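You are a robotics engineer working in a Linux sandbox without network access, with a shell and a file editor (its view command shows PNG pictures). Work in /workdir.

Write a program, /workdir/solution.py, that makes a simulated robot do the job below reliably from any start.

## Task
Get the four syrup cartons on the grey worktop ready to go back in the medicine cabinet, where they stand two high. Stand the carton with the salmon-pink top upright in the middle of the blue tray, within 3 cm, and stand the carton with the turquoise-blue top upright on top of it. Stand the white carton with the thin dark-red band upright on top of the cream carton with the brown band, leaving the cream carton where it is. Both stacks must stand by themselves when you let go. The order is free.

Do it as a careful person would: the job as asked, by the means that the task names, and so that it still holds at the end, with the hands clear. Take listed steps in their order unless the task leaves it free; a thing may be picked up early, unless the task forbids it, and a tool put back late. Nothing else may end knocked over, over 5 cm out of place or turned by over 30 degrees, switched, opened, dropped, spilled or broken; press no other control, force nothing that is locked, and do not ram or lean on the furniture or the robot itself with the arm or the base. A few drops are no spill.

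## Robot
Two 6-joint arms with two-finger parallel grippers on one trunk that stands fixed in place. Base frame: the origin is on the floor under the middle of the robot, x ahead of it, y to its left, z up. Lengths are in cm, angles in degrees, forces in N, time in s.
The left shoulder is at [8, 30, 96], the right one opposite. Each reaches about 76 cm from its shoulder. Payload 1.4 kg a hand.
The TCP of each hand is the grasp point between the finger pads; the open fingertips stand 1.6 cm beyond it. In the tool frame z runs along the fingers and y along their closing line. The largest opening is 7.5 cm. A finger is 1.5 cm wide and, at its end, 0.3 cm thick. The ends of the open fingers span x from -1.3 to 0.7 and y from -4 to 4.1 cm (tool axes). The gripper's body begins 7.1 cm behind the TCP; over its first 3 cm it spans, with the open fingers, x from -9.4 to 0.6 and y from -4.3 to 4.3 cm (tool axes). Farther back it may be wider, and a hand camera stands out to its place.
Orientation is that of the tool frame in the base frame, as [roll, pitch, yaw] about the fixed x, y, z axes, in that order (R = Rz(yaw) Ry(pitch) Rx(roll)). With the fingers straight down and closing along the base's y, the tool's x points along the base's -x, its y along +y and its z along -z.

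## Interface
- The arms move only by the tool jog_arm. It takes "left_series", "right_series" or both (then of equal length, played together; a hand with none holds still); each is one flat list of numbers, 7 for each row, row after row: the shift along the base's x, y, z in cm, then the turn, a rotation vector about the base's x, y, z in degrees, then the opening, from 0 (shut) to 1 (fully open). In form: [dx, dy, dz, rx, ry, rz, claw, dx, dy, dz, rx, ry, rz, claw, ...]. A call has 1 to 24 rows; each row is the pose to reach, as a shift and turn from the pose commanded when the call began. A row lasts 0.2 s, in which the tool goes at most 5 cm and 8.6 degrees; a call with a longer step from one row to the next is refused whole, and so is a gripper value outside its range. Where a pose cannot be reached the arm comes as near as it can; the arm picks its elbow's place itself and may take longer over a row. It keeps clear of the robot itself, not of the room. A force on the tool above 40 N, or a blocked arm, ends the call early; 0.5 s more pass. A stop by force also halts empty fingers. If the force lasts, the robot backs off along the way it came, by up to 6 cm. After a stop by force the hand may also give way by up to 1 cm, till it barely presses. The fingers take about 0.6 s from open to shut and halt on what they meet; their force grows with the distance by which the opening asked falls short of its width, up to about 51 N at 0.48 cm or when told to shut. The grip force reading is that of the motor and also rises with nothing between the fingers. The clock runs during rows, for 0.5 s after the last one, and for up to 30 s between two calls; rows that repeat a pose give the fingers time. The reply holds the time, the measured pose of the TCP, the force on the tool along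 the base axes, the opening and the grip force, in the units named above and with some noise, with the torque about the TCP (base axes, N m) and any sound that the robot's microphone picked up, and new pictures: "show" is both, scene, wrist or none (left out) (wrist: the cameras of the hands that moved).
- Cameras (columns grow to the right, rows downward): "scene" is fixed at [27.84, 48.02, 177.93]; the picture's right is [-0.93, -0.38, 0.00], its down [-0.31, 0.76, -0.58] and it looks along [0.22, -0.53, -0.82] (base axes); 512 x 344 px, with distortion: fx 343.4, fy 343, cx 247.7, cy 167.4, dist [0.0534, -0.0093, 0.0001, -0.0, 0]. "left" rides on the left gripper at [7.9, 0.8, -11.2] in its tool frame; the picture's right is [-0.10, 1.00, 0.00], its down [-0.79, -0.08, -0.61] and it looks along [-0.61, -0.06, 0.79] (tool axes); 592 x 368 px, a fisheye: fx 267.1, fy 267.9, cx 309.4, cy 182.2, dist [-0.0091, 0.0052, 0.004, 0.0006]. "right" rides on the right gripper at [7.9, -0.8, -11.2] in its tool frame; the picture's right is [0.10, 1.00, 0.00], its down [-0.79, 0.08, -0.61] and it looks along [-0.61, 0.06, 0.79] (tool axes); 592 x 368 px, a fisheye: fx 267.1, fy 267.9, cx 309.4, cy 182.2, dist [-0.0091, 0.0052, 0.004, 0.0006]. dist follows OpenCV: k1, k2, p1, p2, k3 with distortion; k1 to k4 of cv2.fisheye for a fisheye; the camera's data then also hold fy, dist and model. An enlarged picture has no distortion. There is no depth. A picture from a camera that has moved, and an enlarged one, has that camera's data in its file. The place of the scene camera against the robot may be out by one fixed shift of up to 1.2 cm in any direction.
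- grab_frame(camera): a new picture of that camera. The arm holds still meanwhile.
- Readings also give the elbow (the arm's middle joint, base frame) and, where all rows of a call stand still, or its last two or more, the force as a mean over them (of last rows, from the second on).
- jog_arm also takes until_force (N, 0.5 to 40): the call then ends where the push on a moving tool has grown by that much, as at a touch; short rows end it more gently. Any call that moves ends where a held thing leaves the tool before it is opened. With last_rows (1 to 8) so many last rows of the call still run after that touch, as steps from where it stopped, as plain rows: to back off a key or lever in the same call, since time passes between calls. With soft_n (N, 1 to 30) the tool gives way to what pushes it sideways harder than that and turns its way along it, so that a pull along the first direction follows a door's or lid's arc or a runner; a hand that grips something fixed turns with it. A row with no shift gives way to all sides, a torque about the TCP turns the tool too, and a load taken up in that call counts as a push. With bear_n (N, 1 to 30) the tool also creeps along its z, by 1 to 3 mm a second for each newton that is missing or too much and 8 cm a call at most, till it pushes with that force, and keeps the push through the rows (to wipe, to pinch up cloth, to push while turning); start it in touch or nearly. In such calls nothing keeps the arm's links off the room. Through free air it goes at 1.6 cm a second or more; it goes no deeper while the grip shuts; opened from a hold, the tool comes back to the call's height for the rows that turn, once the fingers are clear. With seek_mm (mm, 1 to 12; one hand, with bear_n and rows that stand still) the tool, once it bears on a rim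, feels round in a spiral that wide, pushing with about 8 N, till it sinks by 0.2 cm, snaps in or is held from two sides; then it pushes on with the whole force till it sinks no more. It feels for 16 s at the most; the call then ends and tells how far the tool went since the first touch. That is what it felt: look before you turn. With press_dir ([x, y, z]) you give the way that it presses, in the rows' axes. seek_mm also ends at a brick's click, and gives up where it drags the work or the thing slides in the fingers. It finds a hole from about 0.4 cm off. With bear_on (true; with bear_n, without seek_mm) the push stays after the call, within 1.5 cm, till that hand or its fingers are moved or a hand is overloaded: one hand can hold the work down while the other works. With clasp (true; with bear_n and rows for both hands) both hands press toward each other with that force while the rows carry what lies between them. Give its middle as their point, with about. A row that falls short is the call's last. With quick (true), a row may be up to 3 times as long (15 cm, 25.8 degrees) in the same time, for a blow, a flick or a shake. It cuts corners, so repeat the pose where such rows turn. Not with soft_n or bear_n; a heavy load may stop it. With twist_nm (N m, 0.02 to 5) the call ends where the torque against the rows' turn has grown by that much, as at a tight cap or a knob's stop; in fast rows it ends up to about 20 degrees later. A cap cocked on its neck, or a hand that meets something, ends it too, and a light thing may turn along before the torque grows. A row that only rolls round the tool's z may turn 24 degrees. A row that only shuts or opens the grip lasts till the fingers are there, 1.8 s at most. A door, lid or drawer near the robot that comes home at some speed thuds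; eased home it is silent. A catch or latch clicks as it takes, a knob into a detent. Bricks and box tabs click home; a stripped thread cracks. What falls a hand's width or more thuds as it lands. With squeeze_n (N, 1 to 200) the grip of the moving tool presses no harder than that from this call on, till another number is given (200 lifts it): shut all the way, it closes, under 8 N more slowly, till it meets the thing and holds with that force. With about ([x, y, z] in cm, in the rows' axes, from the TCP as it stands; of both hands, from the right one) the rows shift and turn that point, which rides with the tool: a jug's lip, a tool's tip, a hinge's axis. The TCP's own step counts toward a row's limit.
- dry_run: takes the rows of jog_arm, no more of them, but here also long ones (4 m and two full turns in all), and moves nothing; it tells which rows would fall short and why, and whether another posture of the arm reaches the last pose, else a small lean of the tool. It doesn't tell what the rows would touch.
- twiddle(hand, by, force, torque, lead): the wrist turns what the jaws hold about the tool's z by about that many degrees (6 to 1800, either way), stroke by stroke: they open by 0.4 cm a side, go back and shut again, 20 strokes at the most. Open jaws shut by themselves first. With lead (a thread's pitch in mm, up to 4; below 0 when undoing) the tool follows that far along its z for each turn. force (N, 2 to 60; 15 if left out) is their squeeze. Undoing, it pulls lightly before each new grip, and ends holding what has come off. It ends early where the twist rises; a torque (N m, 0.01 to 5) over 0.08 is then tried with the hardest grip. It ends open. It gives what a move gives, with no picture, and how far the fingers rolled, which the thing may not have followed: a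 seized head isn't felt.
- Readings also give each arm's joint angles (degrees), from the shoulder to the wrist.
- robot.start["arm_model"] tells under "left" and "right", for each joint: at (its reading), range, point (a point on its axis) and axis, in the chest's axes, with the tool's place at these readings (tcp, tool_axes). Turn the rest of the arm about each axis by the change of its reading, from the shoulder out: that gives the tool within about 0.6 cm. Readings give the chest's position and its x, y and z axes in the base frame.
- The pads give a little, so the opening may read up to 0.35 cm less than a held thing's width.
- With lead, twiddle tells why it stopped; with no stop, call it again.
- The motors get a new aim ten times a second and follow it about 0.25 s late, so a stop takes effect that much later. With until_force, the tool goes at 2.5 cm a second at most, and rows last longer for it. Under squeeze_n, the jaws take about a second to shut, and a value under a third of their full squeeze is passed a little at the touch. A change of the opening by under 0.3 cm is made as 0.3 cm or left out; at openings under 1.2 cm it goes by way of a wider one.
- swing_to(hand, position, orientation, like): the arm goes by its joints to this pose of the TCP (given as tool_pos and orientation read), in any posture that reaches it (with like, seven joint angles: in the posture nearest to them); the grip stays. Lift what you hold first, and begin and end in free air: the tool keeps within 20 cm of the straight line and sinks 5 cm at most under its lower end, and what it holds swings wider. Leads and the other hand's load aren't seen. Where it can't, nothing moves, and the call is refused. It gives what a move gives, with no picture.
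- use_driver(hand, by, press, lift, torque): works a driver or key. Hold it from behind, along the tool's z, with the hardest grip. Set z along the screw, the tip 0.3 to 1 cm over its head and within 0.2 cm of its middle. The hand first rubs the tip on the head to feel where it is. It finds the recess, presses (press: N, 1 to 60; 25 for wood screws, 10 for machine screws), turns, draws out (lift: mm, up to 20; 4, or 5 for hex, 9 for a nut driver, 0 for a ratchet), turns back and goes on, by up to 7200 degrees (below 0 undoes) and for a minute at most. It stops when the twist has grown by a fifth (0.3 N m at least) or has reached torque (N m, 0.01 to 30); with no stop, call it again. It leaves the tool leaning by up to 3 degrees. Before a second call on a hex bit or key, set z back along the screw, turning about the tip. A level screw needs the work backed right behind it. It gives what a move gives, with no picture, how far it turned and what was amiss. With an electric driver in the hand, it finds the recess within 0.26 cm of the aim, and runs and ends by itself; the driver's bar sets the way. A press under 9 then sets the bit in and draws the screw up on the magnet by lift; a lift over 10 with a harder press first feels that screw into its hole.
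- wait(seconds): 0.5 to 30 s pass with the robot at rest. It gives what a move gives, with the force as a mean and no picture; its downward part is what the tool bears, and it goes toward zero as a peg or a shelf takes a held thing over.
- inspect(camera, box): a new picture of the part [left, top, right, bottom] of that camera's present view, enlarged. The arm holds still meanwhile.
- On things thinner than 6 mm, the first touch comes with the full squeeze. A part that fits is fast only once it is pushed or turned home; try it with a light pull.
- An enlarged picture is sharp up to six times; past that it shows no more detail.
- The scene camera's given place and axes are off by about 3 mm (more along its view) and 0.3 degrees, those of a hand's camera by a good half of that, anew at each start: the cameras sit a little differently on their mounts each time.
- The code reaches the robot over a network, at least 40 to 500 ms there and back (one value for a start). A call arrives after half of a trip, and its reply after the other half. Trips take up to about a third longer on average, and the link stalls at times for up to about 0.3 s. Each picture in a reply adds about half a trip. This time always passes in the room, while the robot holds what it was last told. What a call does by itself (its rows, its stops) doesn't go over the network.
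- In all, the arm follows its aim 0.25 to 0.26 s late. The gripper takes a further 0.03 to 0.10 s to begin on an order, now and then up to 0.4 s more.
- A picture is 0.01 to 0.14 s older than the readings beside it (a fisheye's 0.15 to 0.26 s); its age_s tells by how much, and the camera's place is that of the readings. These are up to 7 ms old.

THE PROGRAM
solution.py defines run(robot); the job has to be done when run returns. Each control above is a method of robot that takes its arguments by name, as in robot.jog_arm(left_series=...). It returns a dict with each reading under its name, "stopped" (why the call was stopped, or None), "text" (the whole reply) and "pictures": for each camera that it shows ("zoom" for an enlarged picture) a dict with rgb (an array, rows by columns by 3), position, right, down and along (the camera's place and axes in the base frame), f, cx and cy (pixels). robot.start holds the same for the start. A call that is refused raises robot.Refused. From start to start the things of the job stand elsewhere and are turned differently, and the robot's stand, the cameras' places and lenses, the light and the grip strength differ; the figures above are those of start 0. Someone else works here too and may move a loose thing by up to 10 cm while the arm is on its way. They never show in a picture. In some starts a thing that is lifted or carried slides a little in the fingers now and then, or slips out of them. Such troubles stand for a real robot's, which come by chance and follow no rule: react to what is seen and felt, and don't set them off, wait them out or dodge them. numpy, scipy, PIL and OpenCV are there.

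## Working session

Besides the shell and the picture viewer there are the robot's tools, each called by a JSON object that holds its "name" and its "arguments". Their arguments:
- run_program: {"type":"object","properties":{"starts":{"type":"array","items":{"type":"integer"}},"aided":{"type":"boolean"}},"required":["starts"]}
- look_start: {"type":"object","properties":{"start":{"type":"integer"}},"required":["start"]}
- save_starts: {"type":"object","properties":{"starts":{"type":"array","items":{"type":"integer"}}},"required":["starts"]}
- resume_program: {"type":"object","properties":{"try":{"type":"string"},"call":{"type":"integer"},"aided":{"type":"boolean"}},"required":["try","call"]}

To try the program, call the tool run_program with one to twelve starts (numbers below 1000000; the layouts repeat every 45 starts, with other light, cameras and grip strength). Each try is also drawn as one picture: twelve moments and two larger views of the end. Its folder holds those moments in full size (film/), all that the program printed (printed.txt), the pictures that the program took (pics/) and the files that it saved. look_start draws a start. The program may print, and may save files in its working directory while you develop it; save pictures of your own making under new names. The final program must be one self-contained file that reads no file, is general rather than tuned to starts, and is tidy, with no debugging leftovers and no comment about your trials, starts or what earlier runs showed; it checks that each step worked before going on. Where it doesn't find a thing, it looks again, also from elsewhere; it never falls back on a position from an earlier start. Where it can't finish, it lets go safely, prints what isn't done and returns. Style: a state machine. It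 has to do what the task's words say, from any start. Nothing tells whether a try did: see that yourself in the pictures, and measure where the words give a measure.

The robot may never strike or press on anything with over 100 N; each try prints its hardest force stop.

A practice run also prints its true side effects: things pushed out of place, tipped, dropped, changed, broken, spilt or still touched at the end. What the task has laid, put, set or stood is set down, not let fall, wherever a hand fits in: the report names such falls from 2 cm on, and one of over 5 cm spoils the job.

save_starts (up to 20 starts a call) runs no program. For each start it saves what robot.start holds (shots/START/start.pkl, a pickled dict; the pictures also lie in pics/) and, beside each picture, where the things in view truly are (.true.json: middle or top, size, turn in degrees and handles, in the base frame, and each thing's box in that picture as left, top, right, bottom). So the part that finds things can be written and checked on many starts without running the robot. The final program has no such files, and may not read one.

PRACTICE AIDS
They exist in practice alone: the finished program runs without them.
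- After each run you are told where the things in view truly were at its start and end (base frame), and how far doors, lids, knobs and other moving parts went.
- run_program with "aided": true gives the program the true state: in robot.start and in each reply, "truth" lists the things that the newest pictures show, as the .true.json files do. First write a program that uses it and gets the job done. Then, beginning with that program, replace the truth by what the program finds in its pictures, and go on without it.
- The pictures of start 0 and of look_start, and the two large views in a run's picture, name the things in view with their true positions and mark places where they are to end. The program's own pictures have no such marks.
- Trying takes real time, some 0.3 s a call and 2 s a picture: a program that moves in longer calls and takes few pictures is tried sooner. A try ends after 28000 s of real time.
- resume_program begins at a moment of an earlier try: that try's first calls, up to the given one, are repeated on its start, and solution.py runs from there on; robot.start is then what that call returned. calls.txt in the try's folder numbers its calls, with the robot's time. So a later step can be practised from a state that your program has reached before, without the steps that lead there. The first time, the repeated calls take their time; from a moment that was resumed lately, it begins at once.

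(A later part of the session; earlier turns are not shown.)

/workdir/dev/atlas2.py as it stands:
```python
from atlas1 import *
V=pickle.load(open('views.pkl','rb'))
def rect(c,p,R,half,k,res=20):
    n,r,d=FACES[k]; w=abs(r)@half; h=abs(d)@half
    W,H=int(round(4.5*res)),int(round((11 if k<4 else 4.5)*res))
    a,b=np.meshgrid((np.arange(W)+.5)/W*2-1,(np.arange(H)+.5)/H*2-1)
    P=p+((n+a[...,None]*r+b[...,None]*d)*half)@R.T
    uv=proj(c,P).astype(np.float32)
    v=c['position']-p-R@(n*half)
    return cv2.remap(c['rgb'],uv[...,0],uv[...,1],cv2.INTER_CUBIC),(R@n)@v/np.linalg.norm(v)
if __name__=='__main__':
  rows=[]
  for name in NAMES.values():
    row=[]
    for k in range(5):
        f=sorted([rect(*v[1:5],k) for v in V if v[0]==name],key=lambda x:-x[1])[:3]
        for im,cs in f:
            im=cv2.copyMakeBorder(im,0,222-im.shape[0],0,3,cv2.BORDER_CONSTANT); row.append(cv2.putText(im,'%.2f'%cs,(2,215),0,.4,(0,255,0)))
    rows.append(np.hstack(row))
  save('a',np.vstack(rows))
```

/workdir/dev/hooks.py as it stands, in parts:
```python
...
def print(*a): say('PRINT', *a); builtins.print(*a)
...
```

```bash
cd /workdir; cat src/f_rig.py src/g_job.py; cat dev/hooks.py; cat dev/build.py
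```

```text
# ---------------------------------------------------------------- moving and looking

SQUEEZE = 20


class Trouble(Exception):
    """A step didn't go as planned."""


class Rig:
    """The robot's arms and cameras; all that they report is passed on to the belief."""

    def __init__(self, robot):
        self.robot, self.belief = robot, Belief()
        self.claw = dict.fromkeys(SIDES, 1.0)
        self.readings = {}
        self.note(robot.start)
        self.lenses = {camera: View(camera, picture) for camera, picture in robot.start["pictures"].items()}
        self.mounts = {side: np.linalg.inv(self.belief.read[side]) @ self.lenses[side].given for side in SIDES}

    def note(self, reply):
        self.readings.update(reply)
        for side in SIDES:
            axes = Rotation.from_euler("xyz", self.readings[f"{side}_orientation"], degrees=True).as_matrix()
            self.belief.arm_read(side, frame(self.readings[f"{side}_tool_pos"], axes))
        return reply

    def opening(self, side):
        return self.readings[f"{side}_opening"]

    def jog(self, side, rows, **options):
        series = np.c_[rows, np.full(len(rows), self.claw[side])].ravel().tolist()
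        try:
            return self.note(self.robot.jog_arm(**{f"{side}_series": series}, **options))
        except self.robot.Refused as refusal:
            raise Trouble(f"the {side} arm refused a move: {refusal}") from refusal

    def follow(self, side, poses, step=3.5):
        """Lead the tool through the poses. Rows count from its reading, so its sag carries over."""
        path = drawn_in(side, self.belief.reading_for(side, np.asarray(poses)), 0.05)
        for stroke in strokes(np.concatenate([self.belief.read[side][None], path]), step):
            rows = offset(self.belief.read[side], stroke)
            stopped = self.jog(side, np.vstack([rows, rows[-1], rows[-1]]))["stopped"]
            if stopped:
                raise Trouble(f"the {side} arm stopped: {stopped}")

    def settle(self, side, pose, within):
        """Take up what the soft joints leave of a move; returns the distance that remains."""
        for tries_left in range(4, -1, -1):
            error = np.linalg.norm(offset(self.belief.tool(side), pose) * [1, 1, 1, 0.15, 0.15, 0.15])
            if error < within or not tries_left:
                return error
            self.follow(side, [pose], 1.0)

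    def set_fingers(self, side, opening):
        self.claw[side] = opening / OPENING
        self.jog(side, np.zeros((4, 6)), squeeze_n=SQUEEZE)

    def load(self, side):
        return next((name for name, holder in self.belief.holder.items() if holder == side), None)

    def travel(self, side, end):
        """Take the tool, with what it holds, over everything to a pose."""
        world, start, name = self.belief.world(), self.belief.tool(side), self.load(side)
        load = apply(np.linalg.inv(start) @ world[name], lattice(HALF[name])) if name else []
        path, clear = route(side, start, end, obstacles(world, side, name), self.opening(side), load)
        if clear < 0.3:
            raise Trouble(f"the {side} arm has no free way")
        self.follow(side, path)

    def aimed(self, view):
        view.pose = self.belief.camera(view)
        return view

    def lens(self, camera):
        """A camera's full view from where it is now, to tell what it would show."""
        if camera in SIDES:
            self.lenses[camera].given = self.belief.read[camera] @ self.mounts[camera]
        return self.aimed(self.lenses[camera])

    def grab(self, camera):
        return self.aimed(View(camera, self.note(self.robot.grab_frame(camera=camera))["pictures"][camera]))

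    def zoom(self, camera, points):
        """An enlarged picture that holds the points, as far as the camera sees them."""
        lens = self.lens(camera)
        size, spots = np.array(lens.image.shape[1::-1]), lens.pixels(points)
        low, high = np.clip([spots.min(0), spots.max(0)], 0, size)
        extent = size * np.clip(((high - low) / size).max() + 0.06, 1 / 6, 1)
        if extent[0] > 0.7 * size[0]:
            return self.grab(camera)
        corner = np.clip((low + high - extent) / 2, 0, size - extent)
        box = np.r_[corner, corner + extent].astype(int).tolist()
        return self.aimed(View(camera, self.note(self.robot.inspect(camera=camera, box=box))["pictures"]["zoom"]))

    def hide(self, view, name, pose=None):
        """Mask in a view what lies before a thing, or before anything if its pose isn't known."""
        arms = [arm_spheres(side, self.belief.tool(side), self.opening(side)) for side in SIDES]
        world = self.belief.world()
        boxes = [(world[other], HALF[other]) for other in SIZES if other in world and other != name]
        if name != "tray" and "tray" in world and pose is not None:
            boxes += tray_walls(world["tray"])
        self.aimed(view).cover(arms, boxes, np.inf if pose is None else view.distance(pose[:3, 3]))

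    def shown(self, view, name):
        """The area of a carton that a view should show."""
        pose = self.belief.pose(name)
        self.hide(view, name, pose)
        return likeness(view, name, pose[None])[1][0]

    def measure(self, view, name):
        """Fit a carton where it is expected: True if it is there, False if not, None if it is hidden."""
        if self.shown(view, name) < 8:
            return None
        expected, _, spread = self.belief.expect(view, name)
        spread += np.diag([0.1, 0.1, 0.1, 1, 1, 1]) ** 2
        for searching in (False, True):
            start = expected
            if searching:
                start = sift(view, name, scatter(expected[None], 2 * spread, 1500), spread / 8, 1)[0]
            fit = refine(view, name, start, expected, 2 * spread)
            if fit.good and self.belief.take(view, name, fit):
                return True
        return False

    def measure_tray(self, view):
        self.hide(view, "tray")
        fit = fit_tray(view, self.belief.pose("tray") if "tray" in self.belief.anchor else None)
        if fit is None or fit.quality < 0.6:
            return None
        if "tray" not in self.belief.anchor:
            self.belief.put("tray", fit.pose, RESTING)
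        return self.belief.take(view, "tray", fit)

    def review(self, view):
        """Measure all known cartons in a view, the largest first."""
        names = [name for name in SIZES if name in self.belief.anchor]
        return {name: self.measure(view, name) for name in sorted(names, key=lambda name: -self.shown(view, name))}

    def outline(self, *names):
        return np.concatenate([apply(self.belief.pose(name), lattice(HALF[name])) for name in names])

    def identify(self, camera, name, pose):
        """Look closely at a place where a carton may be, and take it into the belief if it is there."""
        view = self.zoom(camera, apply(pose, lattice(HALF[name] + 1)))
        self.hide(view, name, pose)
        spread = np.diag([0.6, 0.6, 0.3, 0.5, 0.5, 8]) ** 2
        starts = [sift(view, name, scatter(turned[None], spread, 300), spread / 8, 1)[0] for turned in pose @ QUARTERS]
        fit = max((refine(view, name, start, start, spread) for start in starts), key=lambda fit: fit.area)
        if not fit.good or fit.area < 12:
            return False
        self.belief.put(name, upright(fit.pose, name, lowest(pose, HALF[name])), RESTING * [2, 2, 1, 1, 1, 1])
        if not self.belief.take(view, name, fit):
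            self.belief.forget(name)
        return name in self.belief.anchor

    def find(self, view, name):
        """Search a view for a carton that stands on the worktop."""
        self.hide(view, name)
        poses = proposals(view, name, frame(UP * (WORKTOP + HALF[name][2])))
        best = sift(view, name, poses, np.diag([0.25, 0.25, 0, 0, 0, 5]) ** 2, 3)
        return any(self.identify(view.camera, name, pose)
                   for pose, score in zip(best, likeness(view, name, best)[0]) if score > 0.15)


# ---------------------------------------------------------------- the state machine

class Job:
    """Each state is a method that does one step, checks it, and returns the next state."""

    def __init__(self, robot):
        self.rig = Rig(robot)
        self.belief = self.rig.belief
        self.move, self.worktop = None, None

    def run(self):
        state = self.clear_view
        for _ in range(60):
            state = state()
            if state is None:
                return

    def clear_view(self):
        for side in SIDES:
            x, y, z = self.belief.read[side][:3, 3]
            self.rig.follow(side, [frame([x, y, max(z, 102)]) @ tool_axes(84, 0), PARKED[side]])
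        return self.survey

    def survey(self):
        for camera in ("scene", *SIDES):
            view = self.rig.grab(camera)
            if camera in SIDES:
                self.rig.review(view)
            for name in SIZES:
                if name not in self.belief.anchor:
                    self.rig.find(view, name)
            if camera == "scene":
                self.rig.measure_tray(view)
        self.worktop = known_worktop(self.belief.world())
        return self.choose

    def choose(self):
        moves = plan(self.belief.world(), self.worktop)
        if not moves:
            return self.finish
        if self.move and self.move.side != moves[0].side:
            self.rig.travel(self.move.side, PARKED[self.move.side])
        self.move = moves[0]
        return self.approach

    def gripping_pose(self):
        return self.belief.pose(self.move.name) @ self.move.grip

    def approach(self):
        name, side = self.move.name, self.move.side
        hover = HALF[name][2] - self.move.grip[2, 3] + 4.5
        self.rig.travel(side, lifted(side, self.gripping_pose(), hover))
        self.rig.review(self.rig.grab(side))
        self.rig.review(self.rig.zoom("scene", self.rig.outline(name)))
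        self.rig.set_fingers(side, finger_opening(side, name, self.gripping_pose(), obstacles(self.belief.world(), side, name)))
        self.rig.follow(side, [lifted(side, self.gripping_pose(), hover - 2)], 1.5)
        self.rig.settle(side, lifted(side, self.gripping_pose(), hover - 2), 0.25)
        self.rig.follow(side, lifted(side, self.gripping_pose(), np.linspace(hover - 2, 0, 4)), 1.2)
        return self.grasp

    def grasp(self):
        name, side = self.move.name, self.move.side
        self.rig.review(self.rig.grab(side))
        self.rig.settle(side, self.gripping_pose(), 0.25)
        self.rig.set_fingers(side, 0)
        self.belief.put(name, self.belief.pose(name), IN_HAND, side)
        self.rig.follow(side, lifted(side, self.belief.tool(side), np.array([1.5, 3.0])), 1.2)
        self.rig.review(self.rig.grab(side))
        return self.carry

    def landing_pose(self):
        grip = np.linalg.inv(self.belief.pose(self.move.name)) @ self.belief.tool(self.move.side)
        return self.move.target @ grip

    def carry(self):
        name, side = self.move.name, self.move.side
        self.rig.travel(side, lifted(side, self.landing_pose(), 3.0))
        self.rig.review(self.rig.grab(side))
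        self.rig.review(self.rig.zoom("scene", self.rig.outline(*{name, self.move.support} & set(SIZES))))
        return self.set_down

    def set_down(self):
        name, side = self.move.name, self.move.side
        self.rig.follow(side, [lifted(side, self.landing_pose(), 1.2)], 1.0)
        self.rig.settle(side, lifted(side, self.landing_pose(), 1.2), 0.2)
        for _ in range(9):
            self.rig.jog(side, np.array([[0, 0, -0.3, 0, 0, 0]] * 3))
        self.rig.review(self.rig.grab(side))
        self.rig.review(self.rig.zoom("scene", self.rig.outline(*{name, self.move.support} & set(SIZES))))
        return self.release

    def release(self):
        name, side = self.move.name, self.move.side
        world = self.belief.world()
        self.rig.set_fingers(side, finger_opening(side, name, self.belief.tool(side), obstacles(world, side, name)))
        self.belief.put(name, upright(world[name], name, surface(world, self.move.support)), RESTING * 0.7)
        self.rig.review(self.rig.grab(side))
        self.rig.follow(side, lifted(side, self.belief.tool(side), np.arange(2.0, 9, 2)), 1.5)
        self.rig.review(self.rig.zoom("scene", self.rig.outline(*{name, self.move.support} & set(SIZES))))
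        return self.choose

    def finish(self):
        self.rig.travel(self.move.side, PARKED[self.move.side])
        self.rig.review(self.rig.zoom("scene", self.rig.outline(*SIZES)))
        print(finished(self.belief.world()))


def run(robot):
    Job(robot).run()
# ======================= development hooks =======================
import builtins, pickle, time, traceback, functools
np.set_printoptions(precision=2, suppress=True, linewidth=200, floatmode='fixed')
_f = open('log.txt', 'w'); _LOG = []; _TRUTH = {}; _FITS = []; _G = {}
_NAMES = {'vitamin C syrup carton': 'pink', 'multivitamin carton': 'turquoise', 'allergy syrup carton': 'white', 'cough syrup carton': 'cream', 'blue stock tray': 'tray'}
def say(*a): builtins.print(*a, file=_f, flush=True)
def print(*a): say('PRINT', *a); builtins.print(*a)
def _truth(r):
    for t in r.get('truth', []):
        if t['name'] in _NAMES:
            n = _NAMES[t['name']]; old = _TRUTH.get(n); _TRUTH[n] = dict(t, call=len(_LOG))
class _Spy:
    def __init__(s, robot): s.r = robot; s.start = robot.start; s.Refused = robot.Refused; _truth(s.start); _LOG.append(('start', {}, s.start))
    def __getattr__(s, name):
        def call(**k):
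            try: r = getattr(s.r, name)(**k)
            except s.r.Refused as e: say('REFUSED', name, e); raise
            _LOG.append((name, k, r)); _truth(r); n = len(_LOG) - 1
            if name == 'jog_arm':
                for h in SIDES:
                    if h + '_series' in k:
                        rows = np.reshape(k[h + '_series'], (-1, 7)); R = lambda r: frame(r[h + '_tool_pos'], Rotation.from_euler('xyz', r[h + '_orientation'], degrees=True).as_matrix())
                        old = _G['job'].belief.read[h]; e = offset(moved(old, rows[-1, :6]), R(r))
                        extra = [l for l in r['text'].split('\n') if l and not l.startswith(('left_', 'right_', 't:', 'chest', 'truth'))]
                        say(f"  #{n} t{r['t']} {h[0]} {len(rows)}r d{rows[-1, :3]} -> {R(r)[:3, 3]} err{e[:3]} {np.linalg.norm(e[3:]):.1f}deg sl{inverse(h, R(r))[1]:.2f} F{np.array(r[h + '_ft_force'])} o{r[h + '_opening']} g{r[h + '_gripper_force']}", {a: b for a, b in k.items() if 'series' not in a and a != 'squeeze_n'} or '', r['stopped'] or '', ' / '.join(extra)[:300])
            else: say(f'  #{n} {name}', k)
            return r
        return call
def _hook(owner, name, after):
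    f = getattr(owner, name) if owner else globals()[name]
    @functools.wraps(f)
    def g(*a, **k):
        t0 = time.process_time(); r = f(*a, **k); _G['dt'] = time.process_time() - t0; after(r, *a, **k); return r
    setattr(owner, name, g) if owner else globals().__setitem__(name, g)
def _err(name):
    b = _G['job'].belief
    if name not in _TRUTH or name not in b.anchor: return ''
    t = _TRUTH[name]; p = np.array(t.get('centre', t.get('top'))); T = b.pose(name); e = T[:3, 3] - p
    return f" TRUTH(#{t['call']}) err{e[:2] if name == 'tray' else e}" + ''.join(f' {k}={v}' for k, v in t.items() if k not in ('name', 'centre', 'top', 'size', 'box', 'call', 'yaw', 'goal'))[:80]
def _after_refine(fit, view, name, *a): _G.setdefault('fits', []).append(fit); _FITS.append((len(_LOG) - 1, view.camera, name, view.pose.copy(), fit.pose, fit.quality, fit.area))
def _fits():
    return ' '.join(f'q{f.quality:.2f}/{f.area:.0f}' for f in _G.pop('fits', []))
_take = Belief.take
def _take2(s, view, name, fit):
    expected, _, spread = s.expect(view, name); r = _take(s, view, name, fit)
    _G['innov'] = f"innov{offset(expected, fit.pose)} sd{np.sqrt(np.diag(spread))[:3]}" + ('' if r else ' GATED'); return r
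Belief.take = _take2
def _after_measure(r, rig, view, name, *a):
    if r is None and not _G.get('fits'): return
    b = rig.belief; hand = ''
    if b.holder.get(name): T = np.linalg.inv(b.pose(name)) @ b.tool(b.holder[name]); hand = f' grip{T[:3, 3]} p{np.degrees(np.arcsin(-T[2, 2])):.1f} tilt{tilt(b.pose(name)):.1f} low{lowest(b.pose(name), HALF[name]):.2f}'
    say(f"     {view.camera} {name} {r} {_fits()} {_G.pop('innov', '')}{hand}{_err(name)}")
def _show(m):
    return f"{m.name[:2]} {m.side[0]} c{m.cost:.0f} p{np.degrees(np.arcsin(-m.grip[2, 2])):.0f} s{np.hypot(*m.grip[:2, 3]):.1f} b{HALF[m.name][2] - m.grip[2, 3]:.1f} l{tilt(m.target):.0f} {m.support}{m.target[:2, 3]}"
_hook(None, 'refine', _after_refine)
_hook(Rig, 'measure', _after_measure)
_hook(Rig, 'identify', lambda r, rig, cam, name, pose, *a: say(f"     identify {cam} {name} at{pose[:3, 3]} tilt{tilt(pose):.0f} {r} {_fits()} {_G.pop('innov', '')}{_err(name)}"))
_hook(None, 'fit_tray', lambda f, *a: _G.__setitem__('tray', f and f'q{f.quality:.2f} {f.pose[:2, 3]}'))
_hook(Rig, 'measure_tray', lambda r, rig, view: say(f"     tray {view.camera} {r} {_G.pop('tray', '')} {_G.pop('innov', '')}{_err('tray')}"))
_hook(None, 'plan', lambda ms, *a, **k: say('  PLAN', ms if not ms else ' | '.join(map(_show, ms)), f"{_G['dt']:.1f}s"))
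_hook(None, 'route', lambda r, *a: say(f"  route clear {r[1]:.1f} top {r[0][:, 2, 3].max():.0f} {_G['dt']:.1f}s"))
_init = Trouble.__init__
Trouble.__init__ = lambda s, *a: (say('TROUBLE', *a), _init(s, *a))[1]
def _state(name):
    f = getattr(Job, name)
    @functools.wraps(f)
    def g(s): say('==', name, s.move.name if s.move else ''); return f(s)
    setattr(Job, name, g)
for _n in ('clear_view survey choose approach grasp carry set_down release check finish recover give_up look_round').split():
    if hasattr(Job, _n): _state(_n)
def run(robot):
    job = _G['job'] = Job(_Spy(robot)); t0 = time.process_time()
    try: job.run()
    except Exception: say(traceback.format_exc()); builtins.print(traceback.format_exc()[-600:])
    finally:
        say('END cpu', round(time.process_time() - t0), 'calls', len(_LOG), {n: T[:3, 3] for n, T in job.belief.world().items()})
        for e in _LOG:
            for p in e[2].get('pictures', {}).values(): p['jpg'] = cv2.imencode('.jpg', p.pop('rgb'), [cv2.IMWRITE_JPEG_QUALITY, 95])[1]
        pickle.dump((_LOG, _FITS), open('log.pkl', 'wb'))
import sys,glob,base64,textwrap,os
def source():
    s=''.join(open(f).read() for f in sorted(glob.glob('/workdir/src/[a-z]_*.py')))
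    b=base64.b64encode(open('/workdir/dev/atlas.jpg','rb').read()).decode()
    return s.replace('@@ATLAS@@','\n'.join(textwrap.wrap(b,116)))
if __name__=='__main__':
    s=source(); open('/workdir/dev/sol.py','w').write(s)
    if len(sys.argv)>1:
        for f in sys.argv[1:]:
            if f!='final': s+='\n\n'+open('/workdir/dev/'+f).read()
        open('/workdir/solution.py','w').write(s)
    print(s.count('\n'),'lines')
```

```bash
cd /workdir; cat dev/atlas6.py dev/common.py; ls runs; ls runs/008_start29; ls runs/008_start29/pics | head -80
```

```text
# atlas from registered views; light is fitted on the bare paper
from atlas1 import *
from atlas3 import basis,picture
RES=20
def wb(n): return np.log([1,1,1]) if n!='cream' else np.array([.0,-.012,-.085])
def average(F):
    """F: list of (log image, valid mask, weight)"""
    H,W=F[0][0].shape[:2]; B=basis(H,W)
    full=[f-np.median(f,(0,1)) for f,m,_ in F if m.mean()>.95]
    T=np.median(full,0).astype(np.float32)
    for it in range(4):
        g=cv2.GaussianBlur(T,(0,0),1.0); lum=g.mean(2)
        # paper: bright and neutral, after the smooth trend is taken off
        w=np.ones(H*W); Bp=B if H>W*1.5 else B[:,:1]; D=g.reshape(-1,3); top=np.percentile(lum,70); w=(lum>top).ravel()*1.
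        for k in range(30):
            c=np.linalg.lstsq(Bp*w[:,None]**.5,D*w[:,None]**.5,rcond=None)[0]; r=D-Bp@c; chroma=np.abs(r-r.mean(1,keepdims=True)).max(1)
            w=np.where(r.mean(1)>0,1,.4/(1+(r.mean(1)/.04)**2)**2)/(1+(chroma/.04)**2)**2+1e-9
        T=(T-(Bp@c).reshape(T.shape)).astype(np.float32)
        Ts=cv2.GaussianBlur(T,(0,0),2); paper=np.exp(-(np.abs(Ts).max(2)/.25)**2).ravel()
        S=0;Wt=0
        for f,m,q in F:
            D=(cv2.GaussianBlur(f,(0,0),2)-Ts).reshape(-1,3); mm=cv2.erode(m.astype(np.uint8),np.ones((7,7))).ravel()>0
            if (mm*paper).sum()<100: continue
            r=np.linalg.norm(D-np.median(D[mm&(paper>.3)] if (mm&(paper>.3)).any() else D[mm],0),axis=1); w=mm*(paper+.02)/(1+(r/.25)**2)**2
            for k in range(8):
                c=np.linalg.solve((B*w[:,None]).T@B+np.diag([0]+[2.]*(B.shape[1]-1)),(B*w[:,None]).T@D); r=np.linalg.norm(D-B@c,axis=1); w=mm*(paper+.02)/(1+(r/.15)**2)**2
            ok=m*cv2.erode((1/(1+(r/(.15+.3*np.abs(Ts).max(2).ravel()))**2)**2).reshape(H,W).astype(np.float32),np.ones((5,5)))
            ok=(ok*q*min(1,ok[m].mean()/.6)**4+1e-7*m)[...,None]; S=S+(f-(B@c).reshape(f.shape))*ok; Wt=Wt+ok
        T=(S/(Wt+1e-12)).astype(np.float32)
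    return T
GROUPS=(('side',(0,2)),('back',(1,)),('front',(3,)),('top',(4,)))
def rect(c,p,R,half,k,res=20):
    n,r,d=FACES[k]; W,H=int(round(4.5*res)),int(round((11 if k<4 else 4.5)*res))
    a,b=np.meshgrid((np.arange(W)+.5)/W*2-1,(np.arange(H)+.5)/H*2-1)
    P=p+((n+a[...,None]*r+b[...,None]*d)*half)@R.T
    uv=proj(c,P).astype(np.float32); v=c['position']-p-R@(n*half)
    return cv2.remap(c['rgb'],uv[...,0],uv[...,1],cv2.INTER_CUBIC),(R@n)@v/np.linalg.norm(v)
if __name__=='__main__':
    V=pickle.load(open('views5.pkl','rb')); A={}
    for name in NAMES.values():
        for g,ks in GROUPS:
            F=[]
            for v in V:
                for k in ks if v[0]==name else ():
                    im,cs=rect(*v[1:5],k)
                    if cs>.25 and im.mean()>45 and im.max(2).min()>0: F.append((np.log(im.astype(np.float32)+10),np.ones(im.shape[:2],bool),cs**2))
            A[name,g]=average(F)+wb(name).astype(np.float32)
    pickle.dump(A,open('atlas6.pkl','wb')); old=pickle.load(open('atlas5.pkl','rb'))
    save('a',np.vstack([picture(A,20),picture(old,20)])); print(old['white','top'][::10,45].round(2).T)
    cv2.imwrite('atlas.jpg',picture(A,8)[...,::-1],[cv2.IMWRITE_JPEG_QUALITY,80,cv2.IMWRITE_JPEG_OPTIMIZE,1])
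import pickle, json, numpy as np, cv2
def load(s):
    d=pickle.load(open(f'/workdir/shots/{s}/start.pkl','rb'))
    T={}
    for c in ('left','right','scene'):
        for t in json.load(open(f'/workdir/shots/{s}/pics/000_{c}.true.json'))['things']:
            T[t['name']]=t
    return d,T
def save(n,im): cv2.imwrite(f'/workdir/view/{n}.png',np.ascontiguousarray(im[...,::-1]))
import glob,sys
def runlog(path): return pickle.load(open(path+'/log.pkl','rb'))
def truth_of(log):
    T={}
    for e in log:
        for t in e[1].get('truth',[]): T.setdefault(t['name'],t)
    return T
def tile(ims,n,size=None):
    size=size or (ims[0].shape[1],ims[0].shape[0])
    ims=[cv2.resize(i,size,interpolation=cv2.INTER_AREA) if (i.shape[1],i.shape[0])!=size else i for i in ims]
    while len(ims)%n: ims.append(np.zeros_like(ims[0]))
    return np.vstack([np.hstack(ims[i:i+n]) for i in range(0,len(ims),n)])
002_start1
005_start0
006_start1
006_start11
006_start2
006_start24
006_start29
006_start3
006_start38
006_start40
006_start5
006_start6
006_start7
006_start9
007_start21
007_start25
007_start30
007_start35
007_start39
007_start48
008_start29
calls.txt
film
film.png
log.pkl
log.txt
pics
printed.txt
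solution.py
000_left.json
000_left.png
000_right.json
000_right.png
000_scene.json
000_scene.png
004_scene.json
004_scene.png
005_zoom.json
005_zoom.png
006_zoom.json
006_zoom.png
007_zoom.json
007_zoom.png
008_zoom.json
008_zoom.png
010_left.json
010_left.png
011_right.json
011_right.png
014_right.json
014_right.png
015_zoom.json
015_zoom.png
021_right.json
021_right.png
027_right.json
027_right.png
030_right.json
030_right.png
031_zoom.json
031_zoom.png
048_right.json
048_right.png
049_zoom.json
049_zoom.png
052_right.json
052_right.png
054_zoom.json
054_zoom.png
058_right.json
058_right.png
059_zoom.json
059_zoom.png
064_right.json
064_right.png
070_right.json
070_right.png
074_right.json
074_right.png
075_zoom.json
075_zoom.png
089_right.json
089_right.png
090_zoom.json
090_zoom.png
093_right.json
093_right.png
095_zoom.json
095_zoom.png
098_right.json
098_right.png
099_zoom.json
099_zoom.png
104_right.json
104_right.png
107_right.json
107_right.png
111_right.json
111_right.png
112_zoom.json
112_zoom.png
125_right.json
125_right.png
126_zoom.json
126_zoom.png
128_right.json
128_right.png
130_zoom.json
130_zoom.png
```

```bash
cd /workdir/dev; cat atlas3.py | head -40; python - <<'E'
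import cv2
a=cv2.imread('atlas.jpg'); print(a.shape); cv2.imwrite('../view/a.png',cv2.resize(a,None,fx=3,fy=3,interpolation=cv2.INTER_CUBIC))
E
ls -la atlas.jpg; grep -v '^  #' ../runs/008_start29/log.txt | cut -c1-170
```

```text
# average the rectified faces into an atlas (log colour, smooth light removed)
from atlas1 import *
from atlas2 import rect
RES=20
def basis(H,W):
    a,b=np.meshgrid(np.linspace(-1,1,W),np.linspace(-1,1,H))
    return np.stack([a*0+1,a,b,b*b,b**3,a*b] if H>W*1.5 else [a*0+1,a,b],-1).reshape(H*W,-1)
def light(L,T):
    B=basis(*L.shape[:2]); Ls=cv2.GaussianBlur(L,(0,0),2); Ts=cv2.GaussianBlur(T,(0,0),2)
    D=(Ls-Ts).reshape(-1,3); r=np.linalg.norm(D-np.median(D,0),axis=1); w=1/(1+(r/.15)**2)**2
    for it in range(12):
        c=np.linalg.lstsq(B*w[:,None]**.5,D*w[:,None]**.5,rcond=None)[0]; r=np.linalg.norm(D-B@c,axis=1); w=1/(1+(r/.15)**2)**2
    return (B@c).reshape(L.shape).astype(np.float32),cv2.erode(w.reshape(L.shape[:2]).astype(np.float32),np.ones((5,5)))
def flatten(T):
    B=basis(*T.shape[:2]); D=cv2.dilate(cv2.GaussianBlur(T,(0,0),.8),np.ones((5,5))).reshape(-1,3); w=np.ones(len(D))
    B=B if T.shape[0]>T.shape[1]*1.5 else B[:,:1]
    for it in range(40):
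        c=np.linalg.lstsq(B*w[:,None]**.5,D*w[:,None]**.5,rcond=None)[0]; r=(D-B@c).mean(1); w=np.where(r>0,1,.3/(1+(r/.04)**2)**2)
    return (T-(B@c).reshape(T.shape)).astype(np.float32)
def build(V,old=None):
    A={}
    for name in NAMES.values():
        for g,ks in (('side',(0,2)),('back',(1,)),('front',(3,)),('top',(4,))):
            F=[]
            for v in V:
                if v[0]!=name or (old is None and v[5].endswith('start9')): continue
                for k in ks:
                    im,cs=rect(*v[1:5],k,RES)
                    if cs>.25 and im.mean()>45 and im.max(2).min()>0: F.append((np.log(im.astype(np.float32)+10),cs*min(1.5,v[1]['f']/np.linalg.norm(v[1]['position']-v[2])/20)))
            T=np.median([f-np.median(f,(0,1)) for f,_ in F],0).astype(np.float32) if old is None else old[name,g]
            if old is None and g=='back':
                T=sorted(F,key=lambda f:np.abs(cv2.GaussianBlur(f[0]-f[0].mean((0,1))-A[name,'side']+A[name,'side'].mean((0,1)),(0,0),4))[...,0].std()-.1*f[1])[0][0]
            for it in range(3):
                S=0;Wt=0
                for f,cs in F:
                    l,w=light(f,T); w=(w*cs**2*min(1,w.mean()/.6)**4+1e-6)[...,None]; S=S+(f-l)*w; Wt=Wt+w
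                T=(S/Wt).astype(np.float32)
            A[name,g]=flatten(T); print(name,g,len(F),end='; ')
    return A
def picture(A,res):
(88, 576, 3)
-rw-r--r-- 1 agent agent 10687 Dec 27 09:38 atlas.jpg
== clear_view 
== survey 
     identify scene pink at[ 40.94 -18.10  92.70] tilt0 True q0.53/19 q0.08/4 q0.17/6 q0.25/9 innov[ 0.03 -0.05 -0.21  0.46  0.34 -0.00] sd[2.11 2.09 0.64] TRUTH(#5) err[
     identify scene turquoise at[ 43.67 -32.21  92.50] tilt0 True q0.75/27 q0.41/15 q0.06/2 q0.08/3 innov[ 0.01  0.03 -0.17 -0.29  0.11  0.00] sd[2.11 2.08 0.44] TRUTH(#6
     identify scene white at[42.94 -7.29 92.35] tilt0 True q0.84/38 q0.06/3 q0.45/22 q0.57/25 innov[ 0.01  0.00 -0.42 -0.04  0.08 -0.00] sd[2.09 2.07 0.30] TRUTH(#7) err[
     identify scene cream at[ 48.59 -19.91  92.35] tilt0 True q0.87/33 q0.07/3 q0.90/34 q0.48/17 innov[-0.01  0.04 -0.04 -0.47 -0.06  0.00] sd[2.08 2.07 0.25] TRUTH(#8) e
     tray scene True q0.96 [ 72.10 -23.01] innov[ 0.00  0.00  0.00  0.00 -0.00 -0.00] sd[1.15 1.13 0.24] TRUTH(#8) err[ 1.30 -0.11]
     left white False q0.02/1 q0.45/20  TRUTH(#9) err[ 1.11 -0.21  0.05] tilt=0 foot_top_z=[87.0, 97.7]
     left pink False q0.02/1 q0.47/16  TRUTH(#9) err[ 1.11 -0.14  0.00] tilt=0 foot_top_z=[87.0, 98.4]
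     left turquoise False q0.00/0 q0.40/16  TRUTH(#9) err[ 1.25 -0.19  0.00] tilt=0 foot_top_z=[87.0, 98.0]
     left cream False q0.10/1 q0.42/4  TRUTH(#9) err[ 1.19 -0.18  0.05] tilt=0 foot_top_z=[87.0, 97.7]
     right pink False q0.38/16 q0.37/16  TRUTH(#10) err[ 1.11 -0.14  0.00] tilt=0 foot_top_z=[87.0, 98.4]
     right cream True q0.61/25 innov[-0.69 -0.10  0.23  0.44  0.26 -1.33] sd[2.24 2.45 2.61] TRUTH(#10) err[ 0.98 -0.13  0.05] tilt=0 foot_top_z=[87.0, 97.7]
     right turquoise True q0.65/28 innov[-0.03 -0.06  0.02 -0.67  0.30 -0.27] sd[0.35 0.34 0.20] TRUTH(#10) err[ 1.03 -0.08 -0.00] tilt=0 foot_top_z=[87.0, 98.0]
     right white False q0.16/3 q0.16/3  TRUTH(#10) err[ 0.93 -0.09  0.05] tilt=0 foot_top_z=[87.0, 97.7]
== choose 
  PLAN pi r c1 p32 s0.0 b1.5 l0 tray[ 71.93 -22.98] | wh r c1 p42 s0.0 b3.5 l0 cream[ 48.29 -19.61] | tu r c2 p25 s0.0 b3.5 l0 pink[ 71.93 -22.98] 1.3s
== approach pink
  route clear 4.5 top 106 0.1s
     right white True q0.12/4 q0.76/26 innov[-0.36  0.67  0.34  0.77 -0.80 -0.07] sd[0.44 0.68 0.45] TRUTH(#12) err[ 0.69 -0.09  0.05] tilt=0 foot_top_z=[87.0, 97.7]
     right turquoise True q0.87/12 innov[-0.09 -0.09 -0.05  0.16 -0.30 -0.08] sd[0.26 0.23 0.19] TRUTH(#12) err[ 0.81 -0.17 -0.00] tilt=0 foot_top_z=[87.0, 98.0]
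     right pink True q0.55/7 innov[-0.16 -0.05  0.09  0.38 -2.04  0.15] sd[0.17 0.25 0.07] TRUTH(#12) err[ 0.53 -0.08  0.00] tilt=0 foot_top_z=[87.0, 98.4]
     right cream True q0.82/12 innov[ 0.01  0.02 -0.01 -0.10  0.26  0.09] sd[0.15 0.14 0.07] TRUTH(#12) err[ 0.69 -0.08  0.05] tilt=0 foot_top_z=[87.0, 97.7]
     scene cream True q0.90/34 innov[-0.02 -0.01  0.01 -0.51  0.04 -0.05] sd[0.09 0.29 0.20] TRUTH(#13) err[ 0.69 -0.09  0.05] tilt=0 foot_top_z=[87.0, 97.7]
     scene pink True q0.80/22 innov[ 0.12  0.10  0.10 -0.21 -0.47  0.08] sd[0.10 0.28 0.18] TRUTH(#13) err[ 0.57 -0.09  0.00] tilt=0 foot_top_z=[87.0, 98.4]
     scene white True q0.89/26 innov[-0.01 -0.11 -0.09 -0.10 -0.10  0.22] sd[0.09 0.25 0.17] TRUTH(#13) err[ 0.62 -0.09  0.05] tilt=0 foot_top_z=[87.0, 97.7]
     scene turquoise False q0.42/6 q0.42/6  TRUTH(#13) err[ 0.74 -0.15 -0.00] tilt=0 foot_top_z=[87.0, 98.0]
== grasp pink
     right white True q0.74/30 innov[-0.08  0.08  0.03  0.15 -0.33  0.47] sd[0.21 0.18 0.21] TRUTH(#18) err[ 0.60 -0.09  0.05] tilt=0 foot_top_z=[87.0, 97.7]
     right turquoise True q0.67/19 innov[-0.14  0.00  0.06 -0.14  0.23  0.35] sd[0.19 0.12 0.14] TRUTH(#18) err[ 0.67 -0.14  0.00] tilt=0 foot_top_z=[87.0, 98.0]
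     right pink False q0.44/12 q0.44/12  TRUTH(#18) err[ 0.52 -0.08  0.00] tilt=0 foot_top_z=[87.0, 98.4]
     right cream True q0.84/12 innov[-0.04 -0.03  0.01  0.16 -0.04  0.04] sd[0.11 0.09 0.07] TRUTH(#18) err[ 0.61 -0.08  0.05] tilt=0 foot_top_z=[87.0, 97.7]
     right white True q0.74/30 innov[ 0.03  0.01  0.08  0.23 -0.21  0.26] sd[0.15 0.13 0.16] TRUTH(#22) err[ 0.58 -0.08  0.05] tilt=0 foot_top_z=[87.0, 97.7]
     right pink False q0.39/11 q0.39/11  grip[-0.04  0.04  3.95] p31.9 tilt2.8 low88.25 TRUTH(#22) err[ 0.59 -0.17 -0.03] tilt=3 foot_top_z=[88.2, 99.9]
     right turquoise True q0.69/19 innov[-0.04 -0.01  0.04 -0.04  0.08  0.43] sd[0.14 0.10 0.11] TRUTH(#22) err[ 0.67 -0.14  0.00] tilt=0 foot_top_z=[87.0, 98.0]
     right cream True q0.88/11 innov[-0.01  0.00  0.03  0.25 -0.03  0.05] sd[0.10 0.08 0.06] TRUTH(#22) err[ 0.62 -0.09  0.05] tilt=0 foot_top_z=[87.0, 97.7]
== carry pink
  route clear 3.3 top 113 0.1s
     right pink False q0.34/9 q0.34/9  grip[-0.04  0.04  3.95] p31.9 tilt0.8 low90.94 TRUTH(#24) err[ 0.57 -0.86 -0.32] tilt=1 foot_top_z=[91.2, 102.7]
     scene pink False q0.34/9 q0.34/9  grip[-0.04  0.04  3.95] p31.9 tilt0.8 low90.94 TRUTH(#25) err[ 0.57 -0.86 -0.32] tilt=1 foot_top_z=[91.2, 102.7]
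== set_down pink
     right pink False q0.02/1 q0.02/1  grip[-0.04  0.04  3.95] p31.9 tilt2.2 low87.65 TRUTH(#39) err[ 0.69 -0.68  0.24] tilt=3 foot_top_z=[87.4, 99.0]
     scene pink False q0.40/10 q0.40/10  grip[-0.04  0.04  3.95] p31.9 tilt2.2 low87.65 TRUTH(#40) err[ 0.69 -0.68  0.24] tilt=3 foot_top_z=[87.4, 99.0]
== release pink
     right pink False q0.30/8 q0.29/8  TRUTH(#42) err[ 0.61 -0.78 -0.10] tilt=0 foot_top_z=[87.4, 98.8]
     scene pink True q0.64/25 innov[-0.08  0.66  0.03  0.03  0.02 -0.48] sd[0.78 0.79 0.18] TRUTH(#44) err[ 0.57 -0.33 -0.10] tilt=0 foot_top_z=[87.4, 98.8]
== choose pink
  PLAN wh r c1 p42 s0.0 b3.5 l0 cream[ 47.93 -19.79] | tu r c2 p20 s0.0 b2.5 l0 pink[ 72.47 -22.63] 0.3s
== approach white
  route clear 3.4 top 106 0.1s
     right white True q0.88/15 innov[ 0.00  0.28 -0.11  0.54 -0.24 -0.11] sd[0.50 0.37 0.40] TRUTH(#47) err[ 0.56 -0.16  0.05] tilt=0 foot_top_z=[87.0, 97.7]
     scene white True q0.81/36 innov[-0.01 -0.16 -0.09 -0.24  0.01 -0.12] sd[0.07 0.22 0.15] TRUTH(#48) err[ 0.55 -0.17  0.05] tilt=0 foot_top_z=[87.0, 97.7]
     scene cream True q0.72/14 innov[ 0.02 -0.01  0.01 -0.59 -0.22  0.23] sd[0.07 0.20 0.14] TRUTH(#48) err[ 0.59 -0.19  0.05] tilt=0 foot_top_z=[87.0, 97.7]
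== grasp white
     right white True q0.79/25 innov[-0.09  0.01 -0.04  1.40 -0.70  0.21] sd[0.19 0.18 0.19] TRUTH(#52) err[ 0.50 -0.18  0.05] tilt=0 foot_top_z=[87.0, 97.7]
     right white True q0.70/23 innov[-0.11 -0.06 -0.10 -2.33  0.80 -0.05] sd[0.42 0.49 0.50] grip[ 0.07 -0.08  1.78] p39.6 tilt4.6 low87.87 TRUTH(#56) err[ 0.53 -0.28 -0.
== carry white
  route clear 3.8 top 112 0.1s
     right white True q0.58/19 innov[-0.14  0.03 -0.02 -0.40  0.73 -0.08] sd[0.17 0.14 0.15] grip[ 0.16 -0.11  1.79] p39.2 tilt1.8 low100.83 TRUTH(#59) err[ 0.54 -0.81 -0
     scene turquoise True q0.73/34 innov[ 0.03 -0.16 -0.09 -0.25 -0.00  0.12] sd[0.09 0.21 0.15] TRUTH(#60) err[ 0.57 -0.24  0.00] tilt=0 foot_top_z=[87.0, 98.0]
     scene cream True q0.85/33 innov[ 0.00 -0.01 -0.02 -0.21 -0.02 -0.05] sd[0.06 0.19 0.13] TRUTH(#60) err[ 0.53 -0.19  0.05] tilt=0 foot_top_z=[87.0, 97.7]
     scene white False q0.27/6 q0.27/6  grip[ 0.16 -0.11  1.79] p39.2 tilt1.8 low100.83 TRUTH(#60) err[ 0.54 -0.81 -0.05] tilt=3 foot_top_z=[100.8, 111.8]
     scene pink False q0.34/4 q0.33/4  TRUTH(#60) err[ 0.49 -0.33 -0.10] tilt=0 foot_top_z=[87.4, 98.8]
== set_down white
     right white True q0.63/21 innov[-0.21 -0.02  0.13 -0.79  1.83 -0.18] sd[0.12 0.10 0.09] grip[ 0.23 -0.11  1.71] p38.1 tilt0.8 low97.66 TRUTH(#72) err[ 0.56 -0.76 -0.
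     scene turquoise True q0.73/33 innov[ 0.02 -0.12 -0.06 -0.22  0.04 -0.02] sd[0.07 0.19 0.13] TRUTH(#73) err[ 0.57 -0.24  0.00] tilt=0 foot_top_z=[87.0, 98.0]
     scene cream True q0.86/25 innov[ 0.04 -0.01 -0.01 -0.45  0.04  0.01] sd[0.05 0.18 0.12] TRUTH(#73) err[ 0.54 -0.19  0.05] tilt=0 foot_top_z=[87.0, 97.7]
     scene white False q0.34/8 q0.34/8  grip[ 0.23 -0.11  1.71] p38.1 tilt0.8 low97.66 TRUTH(#73) err[ 0.56 -0.76 -0.15] tilt=2 foot_top_z=[97.7, 108.6]
== release white
     right white True q0.71/25 innov[-0.01  0.07 -0.07 -0.55  1.86 -0.01] sd[0.80 0.82 0.36] TRUTH(#75) err[ 0.47 -0.73  0.05] tilt=0 foot_top_z=[97.7, 108.4]
     scene turquoise True q0.73/34 innov[ 0.01 -0.13 -0.07 -0.22  0.06  0.01] sd[0.06 0.18 0.13] TRUTH(#77) err[ 0.58 -0.25  0.00] tilt=0 foot_top_z=[87.0, 98.0]
     scene white True q0.78/29 innov[ 0.02  0.53 -0.01  0.04  0.11  1.82] sd[0.26 0.32 0.12] TRUTH(#77) err[ 0.48 -0.43  0.04] tilt=0 foot_top_z=[97.7, 108.4]
     scene cream True q0.84/24 innov[ 0.04 -0.03 -0.01 -0.77  0.08  0.16] sd[0.05 0.16 0.11] TRUTH(#77) err[ 0.53 -0.23  0.05] tilt=0 foot_top_z=[87.0, 97.7]
== choose white
  PLAN tu r c2 p20 s0.0 b2.5 l0 pink[ 72.39 -22.70] 0.1s
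== approach turquoise
  route clear 3.9 top 117 0.1s
     right pink True q0.59/17 innov[ 0.08 -0.61 -0.06 -0.24  0.50 -0.66] sd[0.38 0.62 0.69] TRUTH(#79) err[ 0.51 -0.47 -0.10] tilt=0 foot_top_z=[87.4, 98.8]
     right white True q0.78/21 innov[-0.21 -0.08  0.03 -0.03  0.89 -0.23] sd[0.21 0.19 0.14] TRUTH(#79) err[ 0.43 -0.37  0.04] tilt=0 foot_top_z=[97.7, 108.4]
     right turquoise True q0.89/9 innov[ 0.04 -0.09  0.00  0.20 -0.12  0.08] sd[0.15 0.17 0.12] TRUTH(#79) err[ 0.52 -0.28  0.00] tilt=0 foot_top_z=[87.0, 98.0]
     scene turquoise True q0.69/32 innov[-0.00 -0.07 -0.04 -0.24 -0.05  0.15] sd[0.05 0.17 0.11] TRUTH(#80) err[ 0.52 -0.28  0.00] tilt=0 foot_top_z=[87.0, 98.0]
     scene white True q0.78/28 innov[-0.01  0.17  0.01  0.17  0.14  0.16] sd[0.10 0.20 0.11] TRUTH(#80) err[ 0.43 -0.33  0.04] tilt=0 foot_top_z=[97.7, 108.4]
     scene cream True q0.89/14 innov[ 0.01 -0.05 -0.01 -0.98  0.08  0.01] sd[0.05 0.15 0.10] TRUTH(#80) err[ 0.50 -0.23  0.05] tilt=0 foot_top_z=[87.0, 97.7]
== grasp turquoise
     right turquoise True q0.65/20 innov[-0.15 -0.03  0.05  0.34  0.03 -0.16] sd[0.20 0.17 0.17] TRUTH(#84) err[ 0.51 -0.28  0.01] tilt=0 foot_top_z=[87.0, 98.0]
     right cream True q0.89/23 innov[-0.06  0.03 -0.01 -0.39  0.05 -0.03] sd[0.14 0.11 0.11] TRUTH(#84) err[ 0.49 -0.22  0.05] tilt=0 foot_top_z=[87.0, 97.7]
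     right pink True q0.65/12 innov[ 0.12  0.07 -0.06  0.04  0.76  0.14] sd[0.14 0.19 0.18] TRUTH(#84) err[ 0.51 -0.44 -0.10] tilt=0 foot_top_z=[87.4, 98.8]
     right white False q0.49/7 q0.49/7  TRUTH(#84) err[ 0.43 -0.34  0.04] tilt=0 foot_top_z=[97.7, 108.4]
     right turquoise True q0.55/17 innov[ 0.00  0.17 -0.07  1.12  1.26  0.28] sd[0.46 0.45 0.50] grip[ 0.18 -0.19  2.84] p18.6 tilt3.2 low88.43 TRUTH(#87) err[ 0.49 -0.15
     right pink True q0.62/13 innov[0.21 0.09 0.06 0.15 0.61 0.15] sd[0.17 0.19 0.24] TRUTH(#87) err[ 0.52 -0.45 -0.10] tilt=0 foot_top_z=[87.4, 98.8]
     right white True q0.64/12 innov[-0.11 -0.01 -0.05 -0.38 -0.30 -0.48] sd[0.13 0.11 0.08] TRUTH(#87) err[ 0.42 -0.34  0.04] tilt=0 foot_top_z=[97.7, 108.4]
     right cream True q0.92/20 innov[ 0.04  0.02  0.05 -0.13  0.25  0.04] sd[0.10 0.08 0.06] TRUTH(#87) err[ 0.49 -0.23  0.05] tilt=0 foot_top_z=[87.0, 97.7]
== carry turquoise
  route clear 3.5 top 118 0.1s
     right turquoise True q0.60/18 innov[ 0.03  0.03 -0.05 -0.36  0.04  0.70] sd[0.20 0.15 0.15] grip[ 0.15 -0.21  2.88] p18.6 tilt3.0 low99.40 TRUTH(#90) err[ 0.40 -0.49
     scene pink True q0.58/20 innov[-0.04  0.09  0.00  0.55  0.26 -0.25] sd[0.12 0.20 0.11] TRUTH(#91) err[ 0.52 -0.43 -0.10] tilt=0 foot_top_z=[87.4, 98.8]
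     scene turquoise False q0.33/10 q0.33/10  grip[ 0.15 -0.21  2.88] p18.6 tilt3.0 low99.41 TRUTH(#91) err[ 0.40 -0.48  0.14] tilt=2 foot_top_z=[99.3, 110.5]
== set_down turquoise
     right turquoise False q0.49/15 q0.49/15  grip[ 0.15 -0.21  2.88] p18.6 tilt2.6 low98.93 TRUTH(#102) err[ 0.43 -0.44  0.14] tilt=3 foot_top_z=[98.8, 110.0]
     scene pink True q0.59/20 innov[-0.02  0.06  0.01  0.43  0.21 -0.14] sd[0.10 0.19 0.11] TRUTH(#103) err[ 0.51 -0.42 -0.10] tilt=0 foot_top_z=[87.4, 98.8]
     scene turquoise False q0.32/9 q0.29/9  grip[ 0.15 -0.21  2.88] p18.6 tilt2.6 low98.94 TRUTH(#103) err[ 0.43 -0.44  0.14] tilt=3 foot_top_z=[98.8, 110.0]
== release turquoise
     right turquoise True q0.57/17 innov[ 0.01 -0.02  0.22  0.13  0.36 -0.05] sd[0.78 0.87 0.47] TRUTH(#105) err[ 0.40 -0.50 -0.10] tilt=0 foot_top_z=[98.8, 109.8]
     scene turquoise True q0.67/28 innov[ 0.10  0.22  0.11 -0.19  0.01 -0.55] sd[0.24 0.38 0.11] TRUTH(#107) err[ 0.50 -0.45 -0.10] tilt=0 foot_top_z=[98.8, 109.8]
     scene pink True q0.60/20 innov[-0.03  0.05  0.02  0.34  0.17 -0.07] sd[0.09 0.17 0.10] TRUTH(#107) err[ 0.49 -0.40 -0.10] tilt=0 foot_top_z=[87.4, 98.8]
== choose turquoise
  PLAN None 0.0s
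== finish turquoise
  route clear 6.7 top 118 0.1s
     scene turquoise True q0.67/28 innov[-0.04  0.19  0.11 -0.12  0.02 -0.16] sd[0.12 0.24 0.10] TRUTH(#110) err[ 0.51 -0.45 -0.10] tilt=0 foot_top_z=[98.8, 109.8]
     scene white True q0.77/28 innov[0.00 0.09 0.00 0.16 0.08 0.13] sd[0.07 0.15 0.09] TRUTH(#110) err[ 0.41 -0.30  0.04] tilt=0 foot_top_z=[97.7, 108.4]
     scene pink True q0.60/20 innov[-0.03  0.05 -0.00  0.44  0.24 -0.02] sd[0.08 0.16 0.10] TRUTH(#110) err[ 0.48 -0.40 -0.10] tilt=0 foot_top_z=[87.4, 98.8]
     scene cream True q0.83/23 innov[ 0.03 -0.03 -0.00 -0.73 -0.05  0.11] sd[0.04 0.13 0.09] TRUTH(#110) err[ 0.48 -0.21  0.05] tilt=0 foot_top_z=[87.0, 97.7]
PRINT {'white', 'turquoise', 'pink'}
END cpu 14 calls 110 {'pink': array([ 72.38, -22.70,  93.00]), 'turquoise': array([ 73.01, -22.65, 104.20]), 'white': array([ 48.11, -19.20, 103.04]), 'cream': array([ 47
```

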